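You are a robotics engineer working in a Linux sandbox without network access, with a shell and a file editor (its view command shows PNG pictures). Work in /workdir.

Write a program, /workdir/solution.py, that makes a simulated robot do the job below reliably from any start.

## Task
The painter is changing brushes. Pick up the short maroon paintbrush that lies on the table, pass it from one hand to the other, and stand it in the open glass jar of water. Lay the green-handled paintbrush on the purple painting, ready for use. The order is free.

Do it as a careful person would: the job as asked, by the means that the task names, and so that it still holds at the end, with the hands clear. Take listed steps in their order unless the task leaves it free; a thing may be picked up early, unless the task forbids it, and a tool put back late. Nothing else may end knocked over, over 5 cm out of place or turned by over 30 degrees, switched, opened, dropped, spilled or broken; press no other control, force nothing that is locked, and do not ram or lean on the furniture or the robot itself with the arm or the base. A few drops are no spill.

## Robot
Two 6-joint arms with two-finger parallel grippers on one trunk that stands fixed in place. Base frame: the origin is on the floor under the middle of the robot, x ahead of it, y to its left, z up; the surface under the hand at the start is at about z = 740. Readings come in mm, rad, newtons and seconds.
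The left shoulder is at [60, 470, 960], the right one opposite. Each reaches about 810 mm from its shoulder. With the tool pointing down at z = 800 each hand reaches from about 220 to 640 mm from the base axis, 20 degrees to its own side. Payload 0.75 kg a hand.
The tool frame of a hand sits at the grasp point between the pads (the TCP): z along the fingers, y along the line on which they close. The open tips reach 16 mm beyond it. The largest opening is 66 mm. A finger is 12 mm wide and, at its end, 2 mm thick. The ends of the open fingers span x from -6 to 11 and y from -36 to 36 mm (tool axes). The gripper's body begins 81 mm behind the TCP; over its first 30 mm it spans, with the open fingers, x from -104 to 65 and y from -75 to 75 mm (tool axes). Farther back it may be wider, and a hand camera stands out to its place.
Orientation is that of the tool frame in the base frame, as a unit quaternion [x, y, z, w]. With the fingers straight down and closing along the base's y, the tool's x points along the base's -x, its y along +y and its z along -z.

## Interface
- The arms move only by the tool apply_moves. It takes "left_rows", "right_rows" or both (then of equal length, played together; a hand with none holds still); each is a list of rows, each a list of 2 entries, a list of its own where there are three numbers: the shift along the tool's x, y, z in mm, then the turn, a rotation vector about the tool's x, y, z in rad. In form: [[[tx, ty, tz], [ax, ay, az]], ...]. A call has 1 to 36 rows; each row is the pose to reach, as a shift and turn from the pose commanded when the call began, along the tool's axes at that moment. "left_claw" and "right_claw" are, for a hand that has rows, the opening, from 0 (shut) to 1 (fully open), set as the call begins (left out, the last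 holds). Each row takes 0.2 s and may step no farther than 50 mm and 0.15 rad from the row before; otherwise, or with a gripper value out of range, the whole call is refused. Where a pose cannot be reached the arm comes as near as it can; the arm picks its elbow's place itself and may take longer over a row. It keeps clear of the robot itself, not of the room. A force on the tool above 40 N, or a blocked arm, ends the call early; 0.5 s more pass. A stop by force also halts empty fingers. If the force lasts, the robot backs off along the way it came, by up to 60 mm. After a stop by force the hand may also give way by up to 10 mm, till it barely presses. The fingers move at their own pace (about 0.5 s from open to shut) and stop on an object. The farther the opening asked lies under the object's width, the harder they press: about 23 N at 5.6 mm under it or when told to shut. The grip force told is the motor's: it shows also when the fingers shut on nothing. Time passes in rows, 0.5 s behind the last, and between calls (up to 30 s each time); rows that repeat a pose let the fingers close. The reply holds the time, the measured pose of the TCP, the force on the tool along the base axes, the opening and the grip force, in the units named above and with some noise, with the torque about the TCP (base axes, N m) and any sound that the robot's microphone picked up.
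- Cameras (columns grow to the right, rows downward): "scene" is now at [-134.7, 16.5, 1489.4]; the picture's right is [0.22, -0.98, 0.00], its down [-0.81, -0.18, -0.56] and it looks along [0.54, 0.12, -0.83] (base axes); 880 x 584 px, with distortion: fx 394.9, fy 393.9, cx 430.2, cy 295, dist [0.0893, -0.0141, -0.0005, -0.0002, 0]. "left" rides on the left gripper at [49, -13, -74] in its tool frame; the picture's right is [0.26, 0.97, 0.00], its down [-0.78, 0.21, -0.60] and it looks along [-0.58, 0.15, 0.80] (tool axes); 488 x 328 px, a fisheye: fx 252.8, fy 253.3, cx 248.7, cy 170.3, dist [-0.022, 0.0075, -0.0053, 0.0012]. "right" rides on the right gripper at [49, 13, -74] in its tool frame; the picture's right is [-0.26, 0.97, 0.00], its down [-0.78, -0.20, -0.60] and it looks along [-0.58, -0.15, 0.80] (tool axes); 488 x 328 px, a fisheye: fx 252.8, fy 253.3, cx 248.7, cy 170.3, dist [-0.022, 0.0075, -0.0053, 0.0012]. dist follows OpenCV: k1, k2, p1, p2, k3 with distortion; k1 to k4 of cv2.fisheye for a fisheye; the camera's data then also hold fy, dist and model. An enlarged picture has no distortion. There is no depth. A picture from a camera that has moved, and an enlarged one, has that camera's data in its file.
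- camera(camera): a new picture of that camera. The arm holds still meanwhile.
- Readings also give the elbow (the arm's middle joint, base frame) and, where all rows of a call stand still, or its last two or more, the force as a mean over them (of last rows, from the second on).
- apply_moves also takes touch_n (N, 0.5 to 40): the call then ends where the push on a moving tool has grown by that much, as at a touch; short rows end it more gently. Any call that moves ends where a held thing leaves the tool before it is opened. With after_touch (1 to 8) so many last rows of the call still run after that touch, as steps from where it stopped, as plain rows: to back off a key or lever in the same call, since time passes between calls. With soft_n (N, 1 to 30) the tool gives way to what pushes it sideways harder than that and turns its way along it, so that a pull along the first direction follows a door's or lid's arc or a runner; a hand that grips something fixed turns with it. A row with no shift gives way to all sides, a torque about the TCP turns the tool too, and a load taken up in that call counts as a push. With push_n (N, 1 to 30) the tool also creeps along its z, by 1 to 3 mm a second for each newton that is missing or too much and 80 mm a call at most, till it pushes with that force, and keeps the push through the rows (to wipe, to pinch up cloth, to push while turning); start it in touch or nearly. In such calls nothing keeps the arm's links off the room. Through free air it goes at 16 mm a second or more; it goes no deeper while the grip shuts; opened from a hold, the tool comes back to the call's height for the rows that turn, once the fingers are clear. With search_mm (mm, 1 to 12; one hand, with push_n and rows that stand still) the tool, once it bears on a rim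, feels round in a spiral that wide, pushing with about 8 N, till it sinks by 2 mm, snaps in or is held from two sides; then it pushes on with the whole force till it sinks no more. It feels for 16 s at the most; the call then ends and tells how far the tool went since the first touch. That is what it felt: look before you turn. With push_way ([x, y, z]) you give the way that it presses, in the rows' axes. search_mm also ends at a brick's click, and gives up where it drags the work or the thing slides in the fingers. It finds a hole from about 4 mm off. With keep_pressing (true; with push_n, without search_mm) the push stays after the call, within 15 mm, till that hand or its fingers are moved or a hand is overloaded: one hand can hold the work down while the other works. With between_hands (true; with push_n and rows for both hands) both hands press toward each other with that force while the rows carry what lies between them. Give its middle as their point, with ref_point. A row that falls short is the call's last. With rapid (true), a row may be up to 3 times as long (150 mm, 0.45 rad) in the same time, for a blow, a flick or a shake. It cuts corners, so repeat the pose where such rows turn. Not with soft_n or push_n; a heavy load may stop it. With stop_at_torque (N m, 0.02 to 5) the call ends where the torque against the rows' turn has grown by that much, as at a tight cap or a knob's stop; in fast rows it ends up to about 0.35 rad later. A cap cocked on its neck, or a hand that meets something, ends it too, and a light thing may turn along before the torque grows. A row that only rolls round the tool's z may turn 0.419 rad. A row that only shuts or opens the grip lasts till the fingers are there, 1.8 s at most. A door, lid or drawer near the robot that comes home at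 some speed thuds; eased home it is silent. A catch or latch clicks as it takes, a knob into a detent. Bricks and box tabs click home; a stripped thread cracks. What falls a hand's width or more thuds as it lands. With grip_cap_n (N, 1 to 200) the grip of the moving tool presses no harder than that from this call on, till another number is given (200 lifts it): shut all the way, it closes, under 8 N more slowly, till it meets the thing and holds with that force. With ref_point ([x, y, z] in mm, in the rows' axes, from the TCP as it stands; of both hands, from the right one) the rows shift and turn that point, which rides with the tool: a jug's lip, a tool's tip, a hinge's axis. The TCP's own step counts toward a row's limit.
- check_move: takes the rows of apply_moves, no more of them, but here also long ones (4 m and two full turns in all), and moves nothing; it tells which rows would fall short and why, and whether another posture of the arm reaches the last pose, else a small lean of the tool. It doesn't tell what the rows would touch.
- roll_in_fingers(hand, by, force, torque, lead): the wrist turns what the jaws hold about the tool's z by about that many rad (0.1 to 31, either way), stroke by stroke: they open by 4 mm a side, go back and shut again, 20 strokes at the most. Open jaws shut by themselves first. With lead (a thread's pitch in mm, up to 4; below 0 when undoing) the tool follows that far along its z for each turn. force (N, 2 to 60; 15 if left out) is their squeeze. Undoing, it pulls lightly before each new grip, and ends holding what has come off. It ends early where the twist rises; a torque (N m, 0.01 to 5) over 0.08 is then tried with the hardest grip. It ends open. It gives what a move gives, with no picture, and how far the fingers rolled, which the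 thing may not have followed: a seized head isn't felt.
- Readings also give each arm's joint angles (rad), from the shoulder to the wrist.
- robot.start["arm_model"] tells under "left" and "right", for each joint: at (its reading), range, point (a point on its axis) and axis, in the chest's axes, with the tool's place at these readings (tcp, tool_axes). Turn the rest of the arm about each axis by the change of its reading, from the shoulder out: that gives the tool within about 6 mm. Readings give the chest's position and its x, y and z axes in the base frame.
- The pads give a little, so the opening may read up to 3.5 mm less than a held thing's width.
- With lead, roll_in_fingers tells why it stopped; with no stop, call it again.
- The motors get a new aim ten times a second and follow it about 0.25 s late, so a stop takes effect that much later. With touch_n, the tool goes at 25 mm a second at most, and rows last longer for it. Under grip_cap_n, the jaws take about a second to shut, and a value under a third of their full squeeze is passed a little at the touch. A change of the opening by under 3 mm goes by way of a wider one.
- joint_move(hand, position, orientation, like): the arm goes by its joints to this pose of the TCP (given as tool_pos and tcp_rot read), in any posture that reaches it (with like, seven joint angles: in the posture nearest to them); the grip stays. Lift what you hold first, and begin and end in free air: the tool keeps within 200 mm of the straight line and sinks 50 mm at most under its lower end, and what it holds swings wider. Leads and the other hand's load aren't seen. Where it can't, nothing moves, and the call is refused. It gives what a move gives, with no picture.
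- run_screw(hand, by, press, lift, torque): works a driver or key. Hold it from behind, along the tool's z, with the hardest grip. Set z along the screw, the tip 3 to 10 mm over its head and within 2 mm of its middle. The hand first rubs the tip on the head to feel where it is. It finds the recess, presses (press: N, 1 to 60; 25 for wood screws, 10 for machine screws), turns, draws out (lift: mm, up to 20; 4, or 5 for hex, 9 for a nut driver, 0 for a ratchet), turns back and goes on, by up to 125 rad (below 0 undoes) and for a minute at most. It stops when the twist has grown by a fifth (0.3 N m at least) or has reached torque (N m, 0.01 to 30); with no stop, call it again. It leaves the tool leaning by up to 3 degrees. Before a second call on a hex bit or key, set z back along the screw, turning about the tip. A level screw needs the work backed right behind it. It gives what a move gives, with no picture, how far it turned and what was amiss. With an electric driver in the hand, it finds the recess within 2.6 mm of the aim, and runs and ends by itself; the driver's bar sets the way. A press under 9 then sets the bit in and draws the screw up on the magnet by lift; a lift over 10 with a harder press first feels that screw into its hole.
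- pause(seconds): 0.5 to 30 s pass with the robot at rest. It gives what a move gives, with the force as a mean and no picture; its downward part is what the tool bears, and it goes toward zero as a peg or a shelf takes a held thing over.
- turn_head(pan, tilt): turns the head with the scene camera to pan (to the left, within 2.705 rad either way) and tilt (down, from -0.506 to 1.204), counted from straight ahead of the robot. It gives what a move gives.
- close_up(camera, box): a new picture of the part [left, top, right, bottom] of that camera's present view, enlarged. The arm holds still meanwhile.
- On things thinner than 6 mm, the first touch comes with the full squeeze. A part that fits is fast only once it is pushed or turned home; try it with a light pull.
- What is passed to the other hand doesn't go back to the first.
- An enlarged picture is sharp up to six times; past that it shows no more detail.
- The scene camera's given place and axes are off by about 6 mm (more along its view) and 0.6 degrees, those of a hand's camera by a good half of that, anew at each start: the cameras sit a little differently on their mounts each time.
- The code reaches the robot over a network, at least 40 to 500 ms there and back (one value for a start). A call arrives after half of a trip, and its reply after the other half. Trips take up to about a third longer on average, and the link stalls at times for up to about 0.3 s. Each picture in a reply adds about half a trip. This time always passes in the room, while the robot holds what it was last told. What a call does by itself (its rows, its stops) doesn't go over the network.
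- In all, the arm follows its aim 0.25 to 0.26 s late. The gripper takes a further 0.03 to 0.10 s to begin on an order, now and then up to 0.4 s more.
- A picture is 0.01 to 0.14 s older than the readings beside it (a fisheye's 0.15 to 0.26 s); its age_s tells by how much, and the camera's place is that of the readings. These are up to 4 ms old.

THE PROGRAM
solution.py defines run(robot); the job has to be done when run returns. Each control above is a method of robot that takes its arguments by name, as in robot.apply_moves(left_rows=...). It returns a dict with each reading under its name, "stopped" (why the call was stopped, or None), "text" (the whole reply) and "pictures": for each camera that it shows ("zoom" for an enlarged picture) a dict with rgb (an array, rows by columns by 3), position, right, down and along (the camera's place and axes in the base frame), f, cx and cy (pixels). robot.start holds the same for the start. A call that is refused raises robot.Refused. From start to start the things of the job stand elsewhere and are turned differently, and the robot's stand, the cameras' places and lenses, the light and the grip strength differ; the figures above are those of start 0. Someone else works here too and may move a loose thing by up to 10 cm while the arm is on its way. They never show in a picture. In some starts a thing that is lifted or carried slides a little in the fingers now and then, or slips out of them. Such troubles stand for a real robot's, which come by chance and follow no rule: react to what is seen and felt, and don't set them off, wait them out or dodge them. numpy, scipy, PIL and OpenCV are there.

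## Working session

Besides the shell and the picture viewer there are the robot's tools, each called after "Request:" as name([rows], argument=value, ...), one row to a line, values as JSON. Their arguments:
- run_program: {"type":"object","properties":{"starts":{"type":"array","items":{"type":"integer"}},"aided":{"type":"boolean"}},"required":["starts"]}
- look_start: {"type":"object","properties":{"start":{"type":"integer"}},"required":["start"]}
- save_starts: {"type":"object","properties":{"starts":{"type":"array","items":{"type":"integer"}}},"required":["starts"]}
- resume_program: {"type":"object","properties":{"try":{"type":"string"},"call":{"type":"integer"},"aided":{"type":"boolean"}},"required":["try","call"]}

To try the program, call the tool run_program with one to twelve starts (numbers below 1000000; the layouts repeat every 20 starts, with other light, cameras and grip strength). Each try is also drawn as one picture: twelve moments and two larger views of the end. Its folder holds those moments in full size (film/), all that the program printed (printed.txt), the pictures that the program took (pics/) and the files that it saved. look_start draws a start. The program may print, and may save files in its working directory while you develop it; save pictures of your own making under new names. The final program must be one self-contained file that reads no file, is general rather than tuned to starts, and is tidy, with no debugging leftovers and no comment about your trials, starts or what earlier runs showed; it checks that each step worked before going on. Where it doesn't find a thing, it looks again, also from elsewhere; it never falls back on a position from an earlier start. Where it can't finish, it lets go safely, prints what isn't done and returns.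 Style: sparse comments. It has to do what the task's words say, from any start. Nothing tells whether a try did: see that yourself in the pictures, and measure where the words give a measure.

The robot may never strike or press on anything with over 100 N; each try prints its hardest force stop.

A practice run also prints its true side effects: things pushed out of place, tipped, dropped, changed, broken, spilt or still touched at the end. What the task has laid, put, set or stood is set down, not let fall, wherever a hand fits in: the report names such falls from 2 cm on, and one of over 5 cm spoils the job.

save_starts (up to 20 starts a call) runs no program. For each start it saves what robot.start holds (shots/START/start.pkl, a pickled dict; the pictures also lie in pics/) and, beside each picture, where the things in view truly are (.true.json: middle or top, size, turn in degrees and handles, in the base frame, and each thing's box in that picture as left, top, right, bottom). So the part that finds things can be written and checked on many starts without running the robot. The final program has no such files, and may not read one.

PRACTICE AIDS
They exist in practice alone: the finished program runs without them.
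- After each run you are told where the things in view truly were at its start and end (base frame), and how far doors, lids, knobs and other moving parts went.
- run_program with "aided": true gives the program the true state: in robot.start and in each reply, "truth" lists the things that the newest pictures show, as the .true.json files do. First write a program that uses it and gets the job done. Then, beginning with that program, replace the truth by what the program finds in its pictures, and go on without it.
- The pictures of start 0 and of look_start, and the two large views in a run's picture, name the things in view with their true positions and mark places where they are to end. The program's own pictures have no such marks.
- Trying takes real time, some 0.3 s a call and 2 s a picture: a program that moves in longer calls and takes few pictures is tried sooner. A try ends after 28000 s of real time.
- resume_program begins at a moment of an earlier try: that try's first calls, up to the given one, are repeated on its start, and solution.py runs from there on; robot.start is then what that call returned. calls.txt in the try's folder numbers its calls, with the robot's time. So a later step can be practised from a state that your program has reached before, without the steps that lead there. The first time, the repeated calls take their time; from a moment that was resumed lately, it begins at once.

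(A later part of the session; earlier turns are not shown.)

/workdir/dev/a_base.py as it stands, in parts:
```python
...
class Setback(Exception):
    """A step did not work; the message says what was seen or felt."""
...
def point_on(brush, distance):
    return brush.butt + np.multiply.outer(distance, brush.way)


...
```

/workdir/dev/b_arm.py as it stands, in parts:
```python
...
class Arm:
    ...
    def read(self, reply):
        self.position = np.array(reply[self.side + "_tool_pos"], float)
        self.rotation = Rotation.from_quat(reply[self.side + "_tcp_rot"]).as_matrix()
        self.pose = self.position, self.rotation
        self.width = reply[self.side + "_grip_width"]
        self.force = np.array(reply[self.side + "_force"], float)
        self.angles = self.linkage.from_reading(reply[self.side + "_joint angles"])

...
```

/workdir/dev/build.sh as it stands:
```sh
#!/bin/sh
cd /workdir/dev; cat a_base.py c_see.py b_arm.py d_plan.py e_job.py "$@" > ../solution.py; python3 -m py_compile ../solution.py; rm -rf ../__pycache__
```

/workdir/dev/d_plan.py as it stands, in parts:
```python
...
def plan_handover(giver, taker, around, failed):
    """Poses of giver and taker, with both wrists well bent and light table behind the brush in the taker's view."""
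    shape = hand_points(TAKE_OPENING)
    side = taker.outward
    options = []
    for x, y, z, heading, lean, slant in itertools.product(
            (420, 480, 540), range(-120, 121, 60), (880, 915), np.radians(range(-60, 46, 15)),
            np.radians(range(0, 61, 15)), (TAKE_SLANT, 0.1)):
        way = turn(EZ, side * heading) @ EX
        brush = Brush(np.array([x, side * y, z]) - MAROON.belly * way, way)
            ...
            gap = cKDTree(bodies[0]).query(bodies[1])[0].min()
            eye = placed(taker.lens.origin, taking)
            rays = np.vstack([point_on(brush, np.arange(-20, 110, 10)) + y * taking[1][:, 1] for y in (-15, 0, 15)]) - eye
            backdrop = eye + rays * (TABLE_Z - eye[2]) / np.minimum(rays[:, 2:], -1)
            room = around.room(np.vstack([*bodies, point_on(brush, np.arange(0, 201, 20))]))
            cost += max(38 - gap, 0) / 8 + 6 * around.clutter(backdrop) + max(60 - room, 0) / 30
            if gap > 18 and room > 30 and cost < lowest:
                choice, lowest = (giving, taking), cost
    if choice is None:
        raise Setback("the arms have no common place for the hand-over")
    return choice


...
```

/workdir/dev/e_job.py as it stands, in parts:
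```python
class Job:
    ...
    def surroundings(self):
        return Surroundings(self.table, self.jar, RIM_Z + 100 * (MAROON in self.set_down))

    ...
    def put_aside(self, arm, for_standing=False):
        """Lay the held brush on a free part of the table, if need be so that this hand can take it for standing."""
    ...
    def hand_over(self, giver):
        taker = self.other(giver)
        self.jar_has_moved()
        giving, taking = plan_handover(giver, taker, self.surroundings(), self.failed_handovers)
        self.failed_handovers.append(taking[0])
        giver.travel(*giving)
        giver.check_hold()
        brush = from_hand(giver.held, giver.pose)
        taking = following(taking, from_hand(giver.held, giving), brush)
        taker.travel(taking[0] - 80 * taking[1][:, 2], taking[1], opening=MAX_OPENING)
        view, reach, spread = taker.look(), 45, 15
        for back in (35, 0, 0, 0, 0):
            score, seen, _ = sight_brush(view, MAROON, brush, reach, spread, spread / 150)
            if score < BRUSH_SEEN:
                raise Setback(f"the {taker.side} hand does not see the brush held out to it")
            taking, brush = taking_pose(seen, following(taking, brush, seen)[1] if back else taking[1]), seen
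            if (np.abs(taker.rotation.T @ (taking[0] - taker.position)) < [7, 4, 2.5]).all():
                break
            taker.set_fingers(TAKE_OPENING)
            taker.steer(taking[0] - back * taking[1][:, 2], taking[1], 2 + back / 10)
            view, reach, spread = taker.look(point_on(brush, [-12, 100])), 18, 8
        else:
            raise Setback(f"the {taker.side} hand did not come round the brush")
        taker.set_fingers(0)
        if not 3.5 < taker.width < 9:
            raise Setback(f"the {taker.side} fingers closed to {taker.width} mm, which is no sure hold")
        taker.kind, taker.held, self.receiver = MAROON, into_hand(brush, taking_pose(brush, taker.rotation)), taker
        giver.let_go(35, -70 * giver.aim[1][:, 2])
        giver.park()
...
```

```bash
cd /workdir; python3 - <<'E'
import re
p='dev/d_plan.py'; s=open(p).read()
s=s.replace('''    if choice is None:
        raise Setback("the arms have no common place for the hand-over")
    return choice''','''    return choice''')
s=s.replace('''"""Poses of giver and taker, with both wrists well bent and light table behind the brush in the taker's view."""''','''"""Poses of giver and taker, with wrists well bent and light table behind the brush in the taker's view, or None."""''')
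open(p,'w').write(s)
p='dev/e_job.py'; s=open(p).read()
s=s.replace('''        giving, taking = plan_handover(giver, taker, self.surroundings(), self.failed_handovers)
''','''        plan = plan_handover(giver, taker, self.surroundings(), self.failed_handovers)
        if plan is None:
            self.put_aside(giver)
            raise Setback("the grip left no room for the other hand, so the brush was laid down anew")
        giving, taking = plan
''')
s=s.replace("for back in (35, 0, 0, 0, 0):","for back in (35, 0, 0, 0, 0, 0):")
s=s.replace("point_on(brush, [-12, 100])","point_on(brush, [-25, 100])")
open(p,'w').write(s)
E
dev/build.sh z_log.py
```

```text
(no output)
```

Request:
run_program(starts=[40,43,44,45,46,48,49,51,53,56,58,59])

```text
start 40: the program ran to its end; ended at 305 s after 228 calls; force stops 0; side effects: none; picture: runs/010_start40/film.png
truly, at the start (base frame, mm): short maroon paintbrush middle [282.0, -180.0, 744.0], turned -150.0 degrees; brush jar top [370.0, -28.0, 744.0], turned -165.0 degrees; flat paintbrush middle [255.0, 364.0, 747.0], turned 77.0 degrees; painted canvas panel middle [460.0, 230.0, 742.0], turned -180.0 degrees; glass jar middle [370.0, -28.0, 791.0], turned -165.0 degrees; sky blue paint pot middle [490.0, 469.0, 751.0], turned 116.0 degrees; mauve paint pot middle [532.0, 468.0, 751.0], turned 5.0 degrees; black paint pot middle [491.0, 511.0, 751.0], turned 5.0 degrees; pink paint pot middle [574.0, 467.0, 751.0], turned -32.0 degrees; grey paint pot middle [533.0, 510.0, 751.0], turned -32.0 degrees; paint palette middle [596.0, 488.0, 748.0], turned 179.0 degrees; red paint pot middle [575.0, 509.0, 751.0], turned -69.0 degrees; ice blue paint pot middle [616.0, 467.0, 751.0],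 turned 116.0 degrees; coral paint pot middle [617.0, 509.0, 751.0], turned 5.0 degrees; violet paint pot middle [658.0, 466.0, 751.0], turned 42.0 degrees; cream paint pot middle [659.0, 508.0, 751.0], turned 5.0 degrees
truly, at the end (base frame, mm): short maroon paintbrush middle [368.0, -42.0, 833.0], turned 78.0 degrees; brush jar top [370.0, -28.0, 744.0], turned -165.0 degrees; flat paintbrush middle [468.0, 217.0, 751.0], turned 75.0 degrees; painted canvas panel middle [461.0, 230.0, 742.0], turned 180.0 degrees; sky blue paint pot middle [490.0, 469.0, 751.0], turned 116.0 degrees; black paint pot middle [491.0, 511.0, 751.0], turned 5.0 degrees; mauve paint pot middle [532.0, 468.0, 751.0], turned 5.0 degrees; grey paint pot middle [533.0, 510.0, 751.0], turned -32.0 degrees; paint rag middle [467.0, 680.0, 749.0], its own corners [[536.0, 772.0, 743.0], [401.0, 778.0, 755.0], [400.0, 583.0, 754.0], [539.0, 584.0, 750.0]], 63% lying open; pink paint pot middle [574.0, 467.0, 751.0], turned -32.0 degrees; red paint pot middle [575.0, 509.0, 751.0], turned -69.0 degrees
[228] Done: the green brush lies on the painting and the maroon brush stands in the jar.

start 43: the program ran to its end; ended at 331 s after 219 calls; force stops 0; side effects: none; picture: runs/010_start43/film.png
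truly, at the start (base frame, mm): short maroon paintbrush middle [441.0, -150.0, 744.0], turned 147.0 degrees; brush jar top [301.0, -56.0, 744.0], turned 94.0 degrees; flat paintbrush middle [241.0, 309.0, 747.0], turned -89.0 degrees; painted canvas panel middle [510.0, 230.0, 742.0], turned 180.0 degrees; glass jar middle [301.0, -56.0, 791.0], turned 94.0 degrees; sky blue paint pot middle [540.0, 469.0, 751.0], turned 116.0 degrees; black paint pot middle [541.0, 511.0, 751.0], turned 5.0 degrees; mauve paint pot middle [582.0, 468.0, 751.0], turned 5.0 degrees; lid middle [700.0, -150.0, 747.0], turned 180.0 degrees; grey paint pot middle [583.0, 510.0, 751.0], turned -32.0 degrees; pink paint pot middle [624.0, 467.0, 751.0], turned -32.0 degrees
truly, at the end (base frame, mm): short maroon paintbrush middle [281.0, -55.0, 842.0], turned 4.0 degrees; brush jar top [301.0, -56.0, 744.0], turned 94.0 degrees; flat paintbrush middle [534.0, 206.0, 751.0], turned -89.0 degrees; painted canvas panel middle [511.0, 229.0, 742.0], turned 180.0 degrees; sky blue paint pot middle [540.0, 469.0, 751.0], turned 116.0 degrees; black paint pot middle [541.0, 511.0, 751.0], turned 5.0 degrees; mauve paint pot middle [582.0, 468.0, 751.0], turned 5.0 degrees; grey paint pot middle [583.0, 510.0, 751.0], turned -32.0 degrees
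[219] Done: the green brush lies on the painting and the maroon brush stands in the jar.

start 44: the program ran to its end; ended at 309 s after 207 calls; force stops 0; side effects: none; picture: runs/010_start44/film.png
truly, at the start (base frame, mm): short maroon paintbrush middle [596.0, -260.0, 744.0], turned -39.0 degrees; brush jar top [474.0, 28.0, 744.0], turned -12.0 degrees; flat paintbrush middle [268.0, 325.0, 747.0], turned -95.0 degrees; painted canvas panel middle [460.0, 280.0, 742.0], turned -180.0 degrees; glass jar middle [474.0, 28.0, 791.0], turned -12.0 degrees; sky blue paint pot middle [490.0, 519.0, 751.0], turned 116.0 degrees; mauve paint pot middle [532.0, 518.0, 751.0], turned 5.0 degrees; pink paint pot middle [574.0, 517.0, 751.0], turned -32.0 degrees; black paint pot middle [491.0, 561.0, 751.0], turned 5.0 degrees; ice blue paint pot middle [616.0, 517.0, 751.0], turned 116.0 degrees; grey paint pot middle [533.0, 560.0, 751.0], turned -32.0 degrees; paint palette middle [596.0, 538.0, 748.0], turned 179.0 degrees; red paint pot middle [575.0, 559.0, 751.0], turned -69.0 degrees; violet paint pot middle [658.0, 516.0, 751.0], turned 42.0 degrees; coral paint pot middle [617.0, 559.0, 751.0], turned 5.0 degrees; brown paint pot middle [700.0, 515.0, 751.0], turned 5.0 degrees
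truly, at the end (base frame, mm): short maroon paintbrush middle [455.0, 26.0, 842.0], turned 1.0 degrees; brush jar top [474.0, 28.0, 744.0], turned -12.0 degrees; flat paintbrush middle [445.0, 289.0, 751.0], turned -91.0 degrees; painted canvas panel middle [461.0, 280.0, 742.0], turned -180.0 degrees; sky blue paint pot middle [490.0, 519.0, 751.0], turned 116.0 degrees; black paint pot middle [491.0, 561.0, 751.0], turned 5.0 degrees; mauve paint pot middle [532.0, 518.0, 751.0], turned 5.0 degrees; grey paint pot middle [533.0, 560.0, 751.0], turned -32.0 degrees; pink paint pot middle [574.0, 517.0, 751.0], turned -32.0 degrees; red paint pot middle [575.0, 559.0, 751.0], turned -69.0 degrees
truly, parts that move: studio lamp switch turns from -10 (shut) to 10 (open) degrees: -10 at the start, -10 to -10 on the way, -10 at the end
[207] Done: the green brush lies on the painting and the maroon brush stands in the jar.

start 45: the program ran to its end; ended at 288 s after 223 calls; force stops 0; side effects: none; picture: runs/010_start45/film.png
truly, at the start (base frame, mm): short maroon paintbrush middle [539.0, -219.0, 744.0], turned -139.0 degrees; brush jar top [475.0, -25.0, 744.0], turned 128.0 degrees; flat paintbrush middle [360.0, 458.0, 747.0], turned -14.0 degrees; painted canvas panel middle [510.0, 230.0, 742.0], turned -180.0 degrees; glass jar middle [475.0, -25.0, 791.0], turned 128.0 degrees; sky blue paint pot middle [540.0, 469.0, 751.0], turned 116.0 degrees; mauve paint pot middle [582.0, 468.0, 751.0], turned 5.0 degrees; black paint pot middle [541.0, 511.0, 751.0], turned 5.0 degrees; pink paint pot middle [624.0, 467.0, 751.0], turned -32.0 degrees; grey paint pot middle [583.0, 510.0, 751.0], turned -32.0 degrees; red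 paint pot middle [625.0, 509.0, 751.0], turned -69.0 degrees; paint palette middle [646.0, 488.0, 748.0], turned 179.0 degrees; ice blue paint pot middle [666.0, 467.0, 751.0], turned 116.0 degrees
truly, at the end (base frame, mm): short maroon paintbrush middle [456.0, -29.0, 843.0], turned 19.0 degrees; brush jar top [475.0, -25.0, 744.0], turned 128.0 degrees; flat paintbrush middle [515.0, 218.0, 751.0], turned -40.0 degrees; painted canvas panel middle [508.0, 228.0, 742.0], turned 180.0 degrees; sky blue paint pot middle [540.0, 469.0, 751.0], turned 116.0 degrees; black paint pot middle [541.0, 511.0, 751.0], turned 5.0 degrees; mauve paint pot middle [582.0, 468.0, 751.0], turned 5.0 degrees; grey paint pot middle [583.0, 510.0, 751.0], turned -32.0 degrees
[223] Done: the green brush lies on the painting and the maroon brush stands in the jar.

start 46: the program ran to its end; ended at 336 s after 210 calls; force stops 0; side effects: none; picture: runs/010_start46/film.png
truly, at the start (base frame, mm): short maroon paintbrush middle [348.0, -153.0, 744.0], turned -147.0 degrees; brush jar top [318.0, -23.0, 744.0], turned 1.0 degrees; flat paintbrush middle [295.0, 552.0, 747.0], turned 99.0 degrees; painted canvas panel middle [460.0, 230.0, 742.0], turned -180.0 degrees; glass jar middle [318.0, -23.0, 791.0], turned 1.0 degrees; sky blue paint pot middle [490.0, 469.0, 751.0], turned 116.0 degrees; black paint pot middle [491.0, 511.0, 751.0], turned 5.0 degrees; mauve paint pot middle [532.0, 468.0, 751.0], turned 5.0 degrees; grey paint pot middle [533.0, 510.0, 751.0], turned -32.0 degrees; pink paint pot middle [574.0, 467.0, 751.0], turned -32.0 degrees; red paint pot middle [575.0, 509.0, 751.0], turned -69.0 degrees; paint palette middle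 [596.0, 488.0, 748.0], turned 179.0 degrees; ice blue paint pot middle [616.0, 467.0, 751.0], turned 116.0 degrees; coral paint pot middle [617.0, 509.0, 751.0], turned 5.0 degrees; violet paint pot middle [658.0, 466.0, 751.0], turned 42.0 degrees; paint rag middle [467.0, 680.0, 749.0], its own corners [[536.0, 772.0, 743.0], [401.0, 778.0, 755.0], [400.0, 583.0, 754.0], [539.0, 584.0, 750.0]], 63% lying open
truly, at the end (base frame, mm): short maroon paintbrush middle [298.0, -23.0, 842.0], turned 0.0 degrees; brush jar top [318.0, -23.0, 744.0], turned 1.0 degrees; flat paintbrush middle [463.0, 239.0, 751.0], turned 102.0 degrees; painted canvas panel middle [464.0, 231.0, 742.0], turned 180.0 degrees; sky blue paint pot middle [490.0, 469.0, 751.0], turned 116.0 degrees; black paint pot middle [491.0, 511.0, 751.0], turned 5.0 degrees; mauve paint pot middle [532.0, 468.0, 751.0], turned 5.0 degrees; grey paint pot middle [533.0, 510.0, 751.0], turned -32.0 degrees; paint rag middle [467.0, 680.0, 749.0], its own corners [[536.0, 772.0, 743.0], [401.0, 778.0, 755.0], [400.0, 583.0, 754.0], [539.0, 584.0, 750.0]], 63% lying open; pink paint pot middle [574.0, 467.0, 751.0], turned -32.0 degrees; red paint pot middle [575.0, 509.0, 751.0], turned -69.0 degrees
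[210] Done: the green brush lies on the painting and the maroon brush stands in the jar.

start 48: the program ran to its end; ended at 299 s after 215 calls; force stops 0; side effects: none; picture: runs/010_start48/film.png
truly, at the start (base frame, mm): short maroon paintbrush middle [659.0, -323.0, 744.0], turned -77.0 degrees; brush jar top [476.0, -8.0, 744.0], turned -141.0 degrees; flat paintbrush middle [365.0, 238.0, 747.0], turned -81.0 degrees; painted canvas panel middle [610.0, 230.0, 742.0], turned 180.0 degrees; glass jar middle [476.0, -8.0, 791.0], turned -141.0 degrees
truly, at the end (base frame, mm): short maroon paintbrush middle [494.0, -15.0, 840.0], turned 167.0 degrees; brush jar top [476.0, -8.0, 744.0], turned -141.0 degrees; flat paintbrush middle [562.0, 235.0, 751.0], turned -78.0 degrees; painted canvas panel middle [603.0, 229.0, 742.0], turned -180.0 degrees
[215] Done: the green brush lies on the painting and the maroon brush stands in the jar.

start 49: the program ran to its end; ended at 454 s after 285 calls; force stops 0; side effects: none; picture: runs/010_start49/film.png
truly, at the start (base frame, mm): short maroon paintbrush middle [496.0, -154.0, 744.0], turned -162.0 degrees; brush jar top [364.0, -11.0, 744.0], turned -124.0 degrees; flat paintbrush middle [309.0, 341.0, 747.0], turned -90.0 degrees; painted canvas panel middle [510.0, 230.0, 742.0], turned 180.0 degrees; glass jar middle [364.0, -11.0, 791.0], turned -124.0 degrees; sky blue paint pot middle [540.0, 469.0, 751.0], turned 116.0 degrees; mauve paint pot middle [582.0, 468.0, 751.0], turned 5.0 degrees; black paint pot middle [541.0, 511.0, 751.0], turned 5.0 degrees; grey paint pot middle [583.0, 510.0, 751.0], turned -32.0 degrees; pink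 paint pot middle [624.0, 467.0, 751.0], turned -32.0 degrees; red paint pot middle [625.0, 509.0, 751.0], turned -69.0 degrees; paint palette middle [646.0, 488.0, 748.0], turned 179.0 degrees; ice blue paint pot middle [666.0, 466.0, 751.0], turned 116.0 degrees; coral paint pot middle [667.0, 508.0, 751.0], turned 5.0 degrees; violet paint pot middle [708.0, 465.0, 751.0], turned 42.0 degrees; lid middle [700.0, -150.0, 747.0], turned 180.0 degrees
truly, at the end (base frame, mm): short maroon paintbrush middle [378.0, -16.0, 834.0], turned 162.0 degrees; brush jar top [364.0, -11.0, 744.0], turned -124.0 degrees; flat paintbrush middle [500.0, 237.0, 751.0], turned -94.0 degrees; painted canvas panel middle [509.0, 230.0, 742.0], turned 180.0 degrees; sky blue paint pot middle [540.0, 469.0, 751.0], turned 116.0 degrees; black paint pot middle [541.0, 511.0, 751.0], turned 5.0 degrees; mauve paint pot middle [582.0, 468.0, 751.0], turned 5.0 degrees; grey paint pot middle [583.0, 510.0, 751.0], turned -32.0 degrees
[285] Done: the green brush lies on the painting and the maroon brush stands in the jar.

start 51: the program ran to its end; ended at 518 s after 351 calls; force stops 0; side effects: none; picture: runs/010_start51/film.png
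truly, at the start (base frame, mm): short maroon paintbrush middle [650.0, -218.0, 744.0], turned 1.0 degrees; flat paintbrush middle [312.0, 223.0, 747.0], turned -94.0 degrees; painted canvas panel middle [510.0, 230.0, 742.0], turned 180.0 degrees; glass jar middle [513.0, -31.0, 791.0], turned 4.0 degrees
truly, at the end (base frame, mm): short maroon paintbrush middle [526.0, -17.0, 840.0], turned -126.0 degrees; brush jar top [513.0, -31.0, 744.0], turned 4.0 degrees; flat paintbrush middle [519.0, 235.0, 751.0], turned -89.0 degrees; painted canvas panel middle [512.0, 230.0, 742.0], turned -180.0 degrees; sky blue paint pot middle [540.0, 469.0, 751.0], turned 116.0 degrees; black paint pot middle [541.0, 511.0, 751.0], turned 5.0 degrees; mauve paint pot middle [582.0, 468.0, 751.0], turned 5.0 degrees; grey paint pot middle [583.0, 510.0, 751.0], turned -32.0 degrees
[53] Setback: the fingers did not meet the table
[190] Setback: the grip left no room for the other hand, so the brush was laid down anew
[351] Done: the green brush lies on the painting and the maroon brush stands in the jar.

start 53: the program ran to its end; ended at 495 s after 388 calls; force stops 0; side effects: none; picture: runs/010_start53/film.png
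truly, at the start (base frame, mm): short maroon paintbrush middle [289.0, -414.0, 744.0], turned -130.0 degrees; brush jar top [305.0, -266.0, 744.0], turned -116.0 degrees; flat paintbrush middle [613.0, 241.0, 747.0], turned 29.0 degrees; painted canvas panel middle [523.0, -127.0, 742.0], turned 135.0 degrees; glass jar middle [305.0, -266.0, 791.0], turned -116.0 degrees; lid middle [389.0, -530.0, 747.0], turned 135.0 degrees; flat paintbrush middle [344.0, -778.0, 832.0], turned 56.0 degrees; flat paintbrush middle [370.0, -791.0, 853.0], turned -1.0 degrees; round paintbrush middle [322.0, -774.0, 834.0], turned 109.0 degrees; flat paintbrush middle [298.0, -790.0, 864.0], turned 159.0 degrees; sky blue paint pot middle [714.0, 21.0, 751.0], turned 71.0 degrees
truly, at the end (base frame, mm): short maroon paintbrush middle [305.0, -251.0, 833.0], turned -81.0 degrees; flat paintbrush middle [523.0, -142.0, 751.0], turned 15.0 degrees; painted canvas panel middle [520.0, -122.0, 742.0], turned 135.0 degrees; lid middle [389.0, -530.0, 747.0], turned 135.0 degrees; glass jar middle [305.0, -266.0, 791.0], turned -116.0 degrees; flat paintbrush middle [298.0, -790.0, 864.0], turned 159.0 degrees; round paintbrush middle [322.0, -774.0, 834.0], turned 109.0 degrees; flat paintbrush middle [370.0, -791.0, 853.0], turned -1.0 degrees; flat paintbrush middle [344.0, -778.0, 832.0], turned 56.0 degrees; tablet middle [677.0, 647.0, 1034.0], turned 137.0 degrees; flat paintbrush middle [303.0, -810.0, 827.0], turned 174.0 degrees; long maroon paintbrush middle [302.0, -840.0, 880.0], turned -143.0 degrees; flat paintbrush middle [360.0, -804.0, 827.0], turned -29.0 degrees; flat paintbrush middle [309.0, -820.0, 823.0], turned -162.0 degrees; round paintbrush middle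 [352.0, -828.0, 835.0], turned -38.0 degrees
[44] Setback: the fingers closed to 0.0 mm, which is not the green brush
[126] Setback: the left arm does not reach the painting
[312] Setback: the brush does not come over the jar's mouth
[388] Done: the green brush lies on the painting and the maroon brush stands in the jar.

start 56: the program ran to its end; ended at 280 s after 206 calls; force stops 0; side effects: none; picture: runs/010_start56/film.png
truly, at the start (base frame, mm): short maroon paintbrush middle [449.0, -168.0, 744.0], turned -10.0 degrees; brush jar top [349.0, -68.0, 744.0], turned 130.0 degrees; flat paintbrush middle [230.0, 290.0, 747.0], turned -70.0 degrees; painted canvas panel middle [460.0, 280.0, 742.0], turned 180.0 degrees; glass jar middle [349.0, -68.0, 791.0], turned 130.0 degrees; sky blue paint pot middle [490.0, 519.0, 751.0], turned 116.0 degrees; mauve paint pot middle [532.0, 518.0, 751.0], turned 5.0 degrees; pink paint pot middle [574.0, 517.0, 751.0], turned -32.0 degrees; black paint pot middle [491.0, 561.0, 751.0], turned 5.0 degrees; ice blue paint pot middle [616.0, 516.0, 751.0], turned 116.0 degrees; grey paint pot middle [533.0, 560.0, 751.0], turned -32.0 degrees; paint palette middle [596.0, 538.0, 748.0], turned 179.0 degrees; red paint pot middle [575.0, 559.0, 751.0], turned -69.0 degrees; violet paint pot middle [658.0, 515.0, 751.0], turned 42.0 degrees; coral paint pot middle [617.0, 558.0, 751.0], turned 5.0 degrees; lid middle [650.0, -100.0, 747.0], turned 180.0 degrees
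truly, at the end (base frame, mm): short maroon paintbrush middle [362.0, -83.0, 841.0], turned 122.0 degrees; brush jar top [349.0, -68.0, 744.0], turned 130.0 degrees; flat paintbrush middle [469.0, 286.0, 751.0], turned -73.0 degrees; painted canvas panel middle [461.0, 279.0, 742.0], turned 180.0 degrees; sky blue paint pot middle [490.0, 519.0, 751.0], turned 116.0 degrees; black paint pot middle [491.0, 561.0, 751.0], turned 5.0 degrees; mauve paint pot middle [532.0, 518.0, 751.0], turned 5.0 degrees; grey paint pot middle [533.0, 560.0, 751.0], turned -32.0 degrees; pink paint pot middle [574.0, 517.0, 751.0], turned -32.0 degrees; red paint pot middle [575.0, 559.0, 751.0], turned -69.0 degrees
[206] Done: the green brush lies on the painting and the maroon brush stands in the jar.

start 58: the program ran to its end; ended at 388 s after 266 calls; force stops 0; side effects: none; picture: runs/010_start58/film.png
truly, at the start (base frame, mm): short maroon paintbrush middle [536.0, -228.0, 744.0], turned -21.0 degrees; brush jar top [512.0, -107.0, 744.0], turned -116.0 degrees; flat paintbrush middle [306.0, 373.0, 747.0], turned -79.0 degrees; painted canvas panel middle [510.0, 230.0, 742.0], turned -180.0 degrees; glass jar middle [512.0, -107.0, 791.0], turned -116.0 degrees; sky blue paint pot middle [540.0, 469.0, 751.0], turned 116.0 degrees; mauve paint pot middle [582.0, 468.0, 751.0], turned 5.0 degrees; black paint pot middle [541.0, 511.0, 751.0], turned 5.0 degrees; pink paint pot middle [624.0, 467.0, 751.0], turned -32.0 degrees; grey paint pot middle [583.0, 510.0, 751.0], turned -32.0 degrees; paint palette middle [646.0, 488.0, 748.0], turned 179.0 degrees; ice blue paint pot middle [666.0, 467.0, 751.0], turned 116.0 degrees; red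 paint pot middle [625.0, 509.0, 751.0], turned -69.0 degrees
truly, at the end (base frame, mm): short maroon paintbrush middle [492.0, -106.0, 842.0], turned 2.0 degrees; brush jar top [512.0, -107.0, 744.0], turned -116.0 degrees; flat paintbrush middle [524.0, 244.0, 751.0], turned -77.0 degrees; painted canvas panel middle [506.0, 230.0, 742.0], turned -180.0 degrees; sky blue paint pot middle [540.0, 469.0, 751.0], turned 116.0 degrees; black paint pot middle [541.0, 511.0, 751.0], turned 5.0 degrees; mauve paint pot middle [582.0, 468.0, 751.0], turned 5.0 degrees; grey paint pot middle [583.0, 510.0, 751.0], turned -32.0 degrees; paint rag middle [517.0, 680.0, 749.0], its own corners [[586.0, 772.0, 743.0], [451.0, 778.0, 755.0], [450.0, 583.0, 754.0], [589.0, 584.0, 750.0]], 63% lying open
[144] Setback: the right arm was stopped: out of reach
[194] Setback: the brush does not come over the jar's mouth
[266] Done: the green brush lies on the painting and the maroon brush stands in the jar.

start 59: the program ran to its end; ended at 378 s after 218 calls; force stops 0; side effects: none; picture: runs/010_start59/film.png
truly, at the start (base frame, mm): short maroon paintbrush middle [444.0, -95.0, 744.0], turned 169.0 degrees; brush jar top [495.0, -3.0, 744.0], turned -90.0 degrees; flat paintbrush middle [248.0, 336.0, 747.0], turned -86.0 degrees; painted canvas panel middle [510.0, 230.0, 742.0], turned -180.0 degrees; glass jar middle [495.0, -3.0, 791.0], turned -90.0 degrees; sky blue paint pot middle [540.0, 469.0, 751.0], turned 116.0 degrees; mauve paint pot middle [582.0, 468.0, 751.0], turned 5.0 degrees; black paint pot middle [541.0, 511.0, 751.0], turned 5.0 degrees; pink paint pot middle [624.0, 467.0, 751.0], turned -32.0 degrees;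 grey paint pot middle [583.0, 510.0, 751.0], turned -32.0 degrees; paint palette middle [646.0, 488.0, 748.0], turned 179.0 degrees; ice blue paint pot middle [666.0, 467.0, 751.0], turned 116.0 degrees; red paint pot middle [625.0, 509.0, 751.0], turned -69.0 degrees; lid middle [700.0, -150.0, 747.0], turned -180.0 degrees; coral paint pot middle [667.0, 509.0, 751.0], turned 5.0 degrees; violet paint pot middle [708.0, 466.0, 751.0], turned 42.0 degrees
truly, at the end (base frame, mm): short maroon paintbrush middle [513.0, -11.0, 840.0], turned 155.0 degrees; brush jar top [495.0, -3.0, 744.0], turned -90.0 degrees; flat paintbrush middle [505.0, 221.0, 751.0], turned -90.0 degrees; painted canvas panel middle [510.0, 230.0, 742.0], turned -180.0 degrees; sky blue paint pot middle [540.0, 469.0, 751.0], turned 116.0 degrees; black paint pot middle [541.0, 511.0, 751.0], turned 5.0 degrees; mauve paint pot middle [582.0, 468.0, 751.0], turned 5.0 degrees; grey paint pot middle [583.0, 510.0, 751.0], turned -32.0 degrees
[218] Done: the green brush lies on the painting and the maroon brush stands in the jar.
```

```bash
cd /workdir; v(){ sed 's/  */ /g' runs/$1/out.txt | grep -v -E "park|set_fingers" | cut -c1-200; }; v 010_start49 | sed -n '/stand_in_jar/,$p' | head -70; echo; v 010_start58 | sed -n '/stand_in_jar/,$p' | head -90
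```

```text
[225 356s] > Job.stand_in_jar left
[226 356s] find_jar pic39 -> (0.51 [365. -12. 842.]) 0.2s
[226 356s] plan_lean -> 0.00 0.0s
[230 369s] Arm.travel left at [ 364. -7.4 1032.2] lag [ 1. 1.5 -4.3] w 5.4 F [ 0.7 -0.1 5.2] q [-0. -0.1 0. ] 
[231 369s] sight_brush pic40 m -> (0.26 B([ 369.3 -14.3 1080.7],[ -2. 0.9 -100. ]) S(76,[])) 0.2s
[231 369s] Arm.check_hold left at [ 364. -7.4 1032.2] lag [ 1. 1.5 -4.3] w 5.4 F [ 0.7 -0.1 5.2] q [-0. -0.1 0. ] B([-48.1 0.2 -15.8],[92.5 -0.4 38.1])
[231 369s] plan_viewpoint -> ([ 365. -148.5 1035. ] [ 365. -218.5 1035. ] x[ -0. -91.3 -40.8]z[ 0. 40.8 -91.3]) 0.2s
[235 379s] > Job.sight_over_jar left
[238 382s] find_jar pic41 -> (0.48 [365. -12. 842.]) 0.1s
[238 382s] sight_brush pic41 m -> (0.84 B([ 352.2 -22.1 1082.2],[ 8.9 0.8 -99.6]) S(202,[ 0. 154.])) 0.1s
[239 382s] find_jar pic42 -> (0.47 [360. -10. 842.]) 0.3s
[239 382s] sight_brush pic42 m -> (0.72 B([ 348.4 -23.5 1075.4],[ 11.3 2.8 -99.3]) S(207,[154.])) 0.1s
[239 382s] Job.sight_over_jar -> B([ 353.3 -22.1 1076.5],[ 11.3 0.6 -99.4]) 0.6s
[241 386s] Arm.steer left at [ 366.8 1.7 1016.3] lag [-1.6 0.5 -6.8] w 5.4 F [-3.6 4.9 1.4] q [-0.1 0. -0. ] 
[241 386s] > Job.sight_over_jar left
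[243 387s] find_jar pic43 -> (0.47 [365. -12. 842.]) 0.1s
[243 387s] sight_brush pic43 m -> (0.86 B([ 361.6 -12.3 1070. ],[ -1.6 1.4 -100. ]) S(214,[ 0. 154.])) 0.1s
[244 387s] find_jar pic44 -> (0.44 [360. -11. 842.]) 0.3s
[244 387s] sight_brush pic44 m -> (0.78 B([ 358.4 -29.2 1061.7],[ -0.3 12.5 -99.2]) S(209,[ 0. 154.])) 0.1s
[244 387s] Job.sight_over_jar -> B([ 364.3 -12.3 1062.7],[ -0.8 1.4 -100. ]) 0.7s
[248 395s] Arm.steer left at [368.2 1.2 967.2] lag [-0.9 -0.3 -3.9] w 5.4 F [ 1.5 -1.2 5.9] q [ 0. -0.1 -0.1] 
[248 395s] > Job.sight_over_jar left
[250 397s] find_jar pic45 -> (0.44 [365. -12. 842.]) 0.1s
[250 397s] sight_brush pic45 m -> (0.84 B([ 365.6 -13.4 1017.3],[ -2.6 1.2 -100. ]) S(224,[ 0. 154.])) 0.1s
[251 397s] find_jar pic46 -> (0.41 [360. -12. 842.]) 0.3s
[251 397s] sight_brush pic46 m -> (0.66 B([ 359.7 -23.6 1013.9],[ -0.5 7.5 -99.7]) S(197,[154.])) 0.1s
[251 397s] Job.sight_over_jar -> B([ 365.3 -13.4 1014.5],[ -0.9 1.1 -100. ]) 0.7s
[253 402s] Arm.steer left at [367.6 2.8 919.9] lag [-1.6 0.4 -3.6] w 5.4 F [ 1.3 -0.7 5.6] q [ 0. -0.3 -0.1] 
[263 414s] Arm.feel_down left at [368.9 2.5 897.1] lag [-0.3 0.1 -6.9] w 5.4 F [-2.4 0.7 -0.2] q [ 0. -0.4 -0.1] True 
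[267 422s] Arm.let_go left at [347.7 36.3 973.9] lag [ 0.7 0.2 -20. ] w 65.9 F [ 7.9 -11.2 -5. ] q [ 0. -0.1 -0.1] 
[276 438s] > Job.survey
[283 446s] find_jar -> (0.41 [365. -12. 842.]) 3.6s
[283 446s] > Job.green_lies_on_painting
[283 446s] find_painting -> (0.78 P([508. 234. 744.],[ 0. 100. 0.])) 0.2s
[284 446s] find_lying pic50 g -> (0.66 B([513.3 362.2 747. ],[ -7.2 -99.7 -0. ])) 1.2s
[284 446s] Job.green_lies_on_painting -> True 1.5s
[284 446s] > Job.maroon_stands_in_jar
[285 446s] sight_brush pic51 m -> (0.95 B([408.6 -29.3 937.2],[-36. 12.6 -92.4]) S(207,[ 0. 154.])) 0.1s
[285 446s] Job.maroon_stands_in_jar -> True 0.1s
[285 446s] PRINT Done: the green brush lies on the painting and the maroon brush stands in the jar.
[285 446s] cpu 43.726682818

[154 230s] > Job.stand_in_jar left
[155 230s] find_jar pic27 -> (0.47 [530. -97. 842.]) 0.2s
[155 230s] plan_lean -> 0.00 0.0s
[159 243s] Arm.travel left at [ 529. -91.8 1027.7] lag [ 0.5 1.2 -8.4] w 5.4 F [ 2.8 -3.4 5.8] q [ 0. 0.1 -0. ] 
[160 243s] sight_brush pic28 m -> (0.49 B([ 532.2 -95.2 1082.3],[ 1.7 -2.3 -100. ]) S(144,[0])) 0.1s
[160 243s] Arm.check_hold left at [ 529. -91.8 1027.7] lag [ 0.5 1.2 -8.4] w 5.4 F [ 2.8 -3.4 5.8] q [ 0. 0.1 -0. ] B([-49.9 0.3 -10.5],[96. -0.6 27.9])
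[160 243s] plan_viewpoint -> ([ 507.3 -230.4 1035. ] [ 495.1 -299.3 1035. ] x[-15.8 -89.9 -40.8]z[ 7.1 40.2 -91.3]) 0.2s
[164 252s] > Job.sight_over_jar left
[167 254s] find_jar pic29 -> (0.45 [531. -97. 842.]) 0.1s
[167 254s] sight_brush pic29 m -> (0.51 B([ 523.7 -89.9 1088.4],[ 17.7 -5.4 -98.3]) S(155,[ 0. 154.])) 0.1s
[168 254s] find_jar pic30 -> (0.41 [ 502. -104. 842.]) 0.4s
[168 254s] sight_brush pic30 m -> (0.86 B([ 523.9 -106.5 1073.7],[ 5.5 -0.2 -99.8]) S(208,[ 0. 154.])) 0.1s
[168 254s] Job.sight_over_jar -> B([ 554.2 -92.9 1073.7],[ 4.6 -3.9 -99.8]) 0.7s
[174 264s] Arm.steer left at [ 502.4 -94.1 1017.4] lag [ 1.9 -1.6 -41.3] w 5.4 F [-1.7 2. -8.7] q [ 0. 0.3 -0. ] 
[174 264s] > Job.sight_over_jar left
[176 265s] find_jar pic31 -> (0.44 [531. -96. 842.]) 0.1s
[176 265s] sight_brush pic31 m -> (0.54 B([ 509.4 -96. 1078.1],[ 25.1 -0.6 -96.8]) S(164,[ 0. 154.])) 0.1s
[177 265s] find_jar pic32 -> (0.42 [ 501. -105. 842.]) 0.5s
[177 265s] sight_brush pic32 m -> (0.78 B([ 502.4 -112.9 1069.5],[ -3.2 8.7 -99.6]) S(191,[ 0. 154.])) 0.1s
[177 265s] Job.sight_over_jar -> B([ 532.9 -99.9 1070.2],[ -3.7 4.9 -99.8]) 0.9s
[183 274s] Arm.steer left at [ 501.9 -92.3 1011.6] lag [ -0.1 -3.1 -30.6] w 5.4 F [ 13. -18.7 1. ] q [-0. 0.2 0. ] 
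[183 274s] > Job.sight_over_jar left
[185 275s] find_jar pic33 -> (0.43 [530. -97. 842.]) 0.1s
[185 275s] sight_brush pic33 m -> (0.55 B([ 506.3 -93.6 1072.3],[ 27.3 -1.7 -96.2]) S(177,[ 0. 154.])) 0.1s
[186 275s] find_jar pic34 -> (0.41 [ 500. -111. 850.]) 0.3s
[186 275s] sight_brush pic34 m -> (0.79 B([ 500.7 -110.5 1062.9],[ -2.6 7.5 -99.7]) S(192,[ 0. 154.])) 0.1s
[186 275s] Job.sight_over_jar -> B([ 531.7 -96.4 1058.3],[ -3. 3.9 -99.9]) 0.7s
[189 280s] Arm.steer left at [ 502.3 -92.1 1014.6] lag [ -0.4 -1.3 -32.3] w 5.4 F [-3.9 5.3 -6.9] q [-0. 0.2 0. ] 
[189 280s] > Job.sight_over_jar left
[191 281s] find_jar pic35 -> (0.44 [531. -96. 842.]) 0.1s
[191 281s] sight_brush pic35 m -> (0.51 B([ 509.3 -93.7 1074.6],[ 28.2 -1.8 -95.9]) S(159,[ 0. 154.])) 0.1s
[192 281s] find_jar pic36 -> (0.42 [ 500. -111. 850.]) 0.3s
[192 281s] sight_brush pic36 m -> (0.77 B([ 501.1 -110.8 1066.9],[ -2.3 8.1 -99.6]) S(189,[ 0. 154.])) 0.1s
[192 281s] Job.sight_over_jar -> B([ 532. -97.3 1062.4],[ -2.8 3.9 -99.9]) 0.7s
[194 285s] Arm.steer left at [ 502.8 -92. 1017.1] lag [ -0.3 -0.6 -30.4] w 5.4 F [-2.4 3.9 -5.8] q [-0. 0.2 0. ] 
[194 285s] PRINT Setback: the brush does not come over the jar's mouth
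[194 285s] > Job.recover
[205 300s] sight_brush pic37 m -> (0.27 B([ 518.5 -109.7 1068.5],[ -2.2 4.5 -99.9]) S(87,[0])) 0.2s
[205 300s] Arm.check_hold left at [ 503.3 -92.2 1021.6] lag [ 0.2 -0.8 -25.9] w 5.4 F [ 0.9 -1.4 -2. ] q [-0. 0.2 0. ] B([-52.4 19.7 1.7],[93.4 0.8 35.7])
[205 300s] > Job.stand_in_jar left
[206 300s] find_jar pic38 -> (0.46 [530. -97. 842.]) 0.2s
[206 300s] plan_lean -> 0.00 0.0s
[210 307s] Arm.travel left at [ 503.7 -92.7 1025.2] lag [ 1.1 -0.1 -13.6] w 5.4 F [ 6.9 -7.5 4.9] q [-0. 0.2 0. ] 
[211 307s] sight_brush pic39 m -> (0.28 B([ 517.7 -108.4 1072.8],[ -1.5 2.5 -100. ]) S(90,[0])) 0.2s
[211 307s] Arm.check_hold left at [ 503.7 -92.7 1025.2] lag [ 1.1 -0.1 -13.6] w 5.4 F [ 6.9 -7.5 4.9] q [-0. 0.2 0. ] B([-52.4 19.7 1.7],[93.4 0.8 35.7])
[211 307s] plan_viewpoint -> ([ 507.3 -230.4 1035. ] [ 495.1 -299.3 1035. ] x[-15.8 -89.9 -40.8]z[ 7.1 40.2 -91.3]) 0.2s
[215 315s] > Job.sight_over_jar left
[218 318s] find_jar pic40 -> (0.45 [531. -97. 842.]) 0.1s
[218 318s] sight_brush pic40 m -> (0.56 B([ 524.7 -96.3 1071.5],[ 1.2 1.9 -100. ]) S(160,[0])) 0.1s
[219 318s] find_jar pic41 -> (0.42 [ 502. -104. 842.]) 0.3s
[219 318s] sight_brush pic41 m -> (0.79 B([ 503.4 -107.9 1073.4],[ -1.3 5.1 -99.9]) S(194,[ 0. 154.])) 0.1s
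[219 318s] Job.sight_over_jar -> B([ 532.9 -96.6 1073.5],[ -1.7 2.3 -100. ]) 0.7s
[223 326s] Arm.steer left at [502.5 -93.3 961.9] lag [ 1.1 1.1 -8.3] w 5.4 F [1.2 0.2 4.2] q [ 0. 0. -0.] 
[223 326s] > Job.sight_over_jar left
[225 327s] find_jar pic42 -> (0.36 [530. -97. 842.]) 0.1s
[225 327s] sight_brush pic42 m -> (0.58 B([ 515.1 -96.3 1015.9],[ 18. -1.9 -98.3]) S(156,[ 0. 154.])) 0.1s
[226 327s] find_jar pic43 -> (0.40 [ 502. -105. 842.]) 0.3s
[226 327s] sight_brush pic43 m -> (0.75 B([ 497.2 -107. 1014.3],[ -1.4 0.6 -100. ]) S(181,[ 0. 154.])) 0.1s
[226 327s] Job.sight_over_jar -> B([ 526.3 -96.9 1013. ],[ -1.3 1.3 -100. ]) 0.7s
[232 336s] Arm.steer left at [507.5 -91.9 911.4] lag [ -3.1 1.7 -15.7] w 5.4 F [-12.6 17.1 1.8] q [ 0. -0. -0.1] 
[243 349s] Arm.feel_down left at [509.3 -93.8 893.8] lag [ -1.3 -0.2 -10.8] w 5.4 F [ 0.7 -2.5 1.3] q [ 0. -0.1 -0. ] True 
[248 358s] Arm.let_go left at [484.5 -60.3 956.6] lag [ 0. 0.4 -34.1] w 66.0 F [ 12.2 -17.7 -5.5] q [ 0.2 -0. -0.2] 
[257 372s] > Job.survey
[264 381s] find_jar -> (0.39 [531. -96. 842.]) 3.8s
[264 381s] > Job.green_lies_on_painting
[264 381s] find_painting -> (0.77 P([520. 246. 744.],[ 0. 100. 0.])) 0.3s
[265 381s] find_lying pic47 g -> (0.70 B([516.2 380.9 747. ],[ 22.4 -97.5 -0. ])) 1.4s
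[265 381s] Job.green_lies_on_painting -> True 1.7s
[265 381s] > Job.maroon_stands_in_jar
[266 381s] sight_brush pic48 m -> (0.74 B([498.2 -99.7 934.1],[ 19.1 2. -98.1]) S(158,[ 0. 154.])) 0.1s
[266 381s] Job.maroon_stands_in_jar -> True 0.1s
[266 381s] PRINT Done: the green brush lies on the painting and the maroon brush stands in the jar.
[266 381s] cpu 33.44380644
```

```bash
cd /workdir; grep -h TEXT runs/010_*/out.txt | cut -c1-250 | head -40; v(){ sed 's/  */ /g' runs/$1/out.txt | grep -v -E "park|set_fingers" | cut -c1-200; }; v 010_start51 | sed -n '5,45p'
```

```text
[12 14s] > Job.fetch g
[12 14s] find_lying g -> (0.71 B([323. 346.7 747. ],[ -7. -99.8 -0. ])) 2.0s
[12 14s] find_painting -> (0.81 P([514. 234. 744.],[ 0. 100. 0.])) 0.3s
[12 14s] plan_grasps g -> ((0.40 ([313.5 212. 756. ] x[ 7. 99.8 0. ]z[ 0. 0. -100.]))) 0.1s
[12 14s] plan_grasps g -> ((0.40 ([313.5 212. 756. ] x[ 7. 99.8 0. ]z[ 0. 0. -100.]))) 0.1s
[14 29s] Arm.travel left at [322.1 329.5 906.8] lag [ 0.3 -0.7 -0.2] w 66.0 F [1.5 0.4 7.3] q [-0. 1. 1.1] 
[15 29s] find_jar pic3 -> (0.49 [516. -29. 842.]) 0.2s
[16 29s] find_mount pic4 -> (1.00 [ 50.7 -16.1 -76.2]) 0.1s
[16 29s] find_lying pic4 g -> (0.96 B([318.2 329.4 752.5],[ -7.4 -99.7 1.8])) 0.6s
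[16 29s] find_jar pic4 -> (0.09 [472. 28. 834.]) 0.2s
[16 29s] plan_grasps g -> ((0.06 ([308.3 194.8 763.9] x[ 7.4 99.7 0. ]z[ 0. 0. -100.]))) 0.1s
[22 40s] Arm.steer left at [308.3 194.4 787.7] lag [-0.4 -0.5 -1.2] w 39.9 F [ 1.6 -3.2 6.6] q [-0. 0.7 0.8] 
[23 40s] sight_brush pic5 g -> (0.34 B([311.4 350.8 766.2],[ -4.5 -99.9 -0.1]) S(101,[173.])) 0.2s
[29 47s] Arm.steer left at [307.2 214.3 802.5] lag [ -5.9 4.8 -11.5] w 39.9 F [-4.5 3.7 -5.4] q [0. 0.8 0.8] 
[30 47s] sight_brush pic6 g -> (0.40 B([310.7 352.8 772.1],[ -4.5 -99.9 -2.2]) S(128,[173.])) 0.1s
[32 50s] Arm.steer left at [307.2 216.8 803.3] lag [ -3.4 4. -10.3] w 39.9 F [ 2.6 0. -3.3] q [0. 0.8 0.8] 
[33 50s] sight_brush pic7 g -> (0.41 B([310. 351.4 775. ],[ -4.3 -99.8 -4.6]) S(134,[173.])) 0.1s
[53 72s] Arm.feel_down left at [306.5 212.7 758.5] lag [-1.1 0.7 -1.1] w 32.0 F [ 0.1 -1.2 5.6] q [0. 0.7 0.8] False 
[53 72s] PRINT Setback: the fingers did not meet the table
[53 72s] > Job.recover
[64 92s] > Job.survey
[68 93s] find_jar -> (0.47 [516. -28. 842.]) 3.8s
[68 93s] > Job.fetch g
[68 93s] find_lying g -> (0.71 B([323. 346.2 747. ],[ -7. -99.8 -0. ])) 2.0s
[68 93s] find_painting -> (0.80 P([514. 234. 744.],[ 0. 100. 0.])) 0.3s
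[68 93s] plan_grasps g -> ((0.40 ([313.6 211.5 756. ] x[ 7. 99.8 0. ]z[ 0. 0. -100.]))) 0.1s
[68 93s] plan_grasps g -> ((0.40 ([313.6 211.5 756. ] x[ 7. 99.8 0. ]z[ 0. 0. -100.]))) 0.1s
[70 107s] Arm.travel left at [322. 329.9 906.8] lag [ 0.2 0.2 -0.2] w 66.0 F [ 1.4 -1. 6.7] q [-0. 1. 1.1] 
[71 107s] find_jar pic11 -> (0.49 [516. -29. 842.]) 0.2s
[72 107s] find_mount pic12 -> (1.00 [ 50.6 -16. -76.4]) 0.1s
[72 107s] find_lying pic12 g -> (0.97 B([318.4 329.7 753.2],[ -7.3 -99.7 1.3])) 0.6s
[72 107s] find_jar pic12 -> (0.09 [472. 29. 834.]) 0.1s
[72 107s] plan_grasps g -> ((0.06 ([308.5 195.1 763.9] x[ 7.3 99.7 0. ]z[ 0. 0. -100.]))) 0.1s
[78 118s] Arm.steer left at [308.6 195. 788.5] lag [ 0.2 0.5 -0.1] w 39.9 F [ 1.8 -1.7 6.2] q [-0. 0.7 0.8] 
[79 118s] sight_brush pic13 g -> (0.39 B([314. 339.7 753.2],[ -5.1 -99.9 -1.4]) S(118,[173.])) 0.2s
[81 120s] Arm.steer left at [306.3 204.1 783.3] lag [-0.5 -0.1 -1.1] w 39.9 F [ 0.5 -1.9 5.4] q [0. 0.7 0.8] 
[82 120s] sight_brush pic14 g -> (0.38 B([312.6 339.9 757.1],[ -4.4 -99.8 -3.8]) S(117,[173.])) 0.2s
[95 135s] Arm.feel_down left at [305.7 205.2 758.5] lag [-1.5 0.4 -3.4] w 31.7 F [-1.3 0.1 4.4] q [0. 0.7 0.8] True 
[101 144s] Arm.steer left at [305.4 207. 793.2] lag [ -6.4 7.6 -15.7] w 11.9 F [-2. 2.1 -9.2] q [0. 0.8 0.8] 
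[102 144s] sight_brush pic15 g -> (0.42 B([310.8 340.7 787.7],[ -4. -99.9 -2.2]) S(101,[173.])) 0.1s
[102 144s] Arm.check_hold left at [305.4 207. 793.2] lag [ -6.4 7.6 -15.7] w 11.9 F [-2. 2.1 -9.2] q [0. 0.8 0.8] B([135. 0. 10.8],[-100. 0. -1.3])
```

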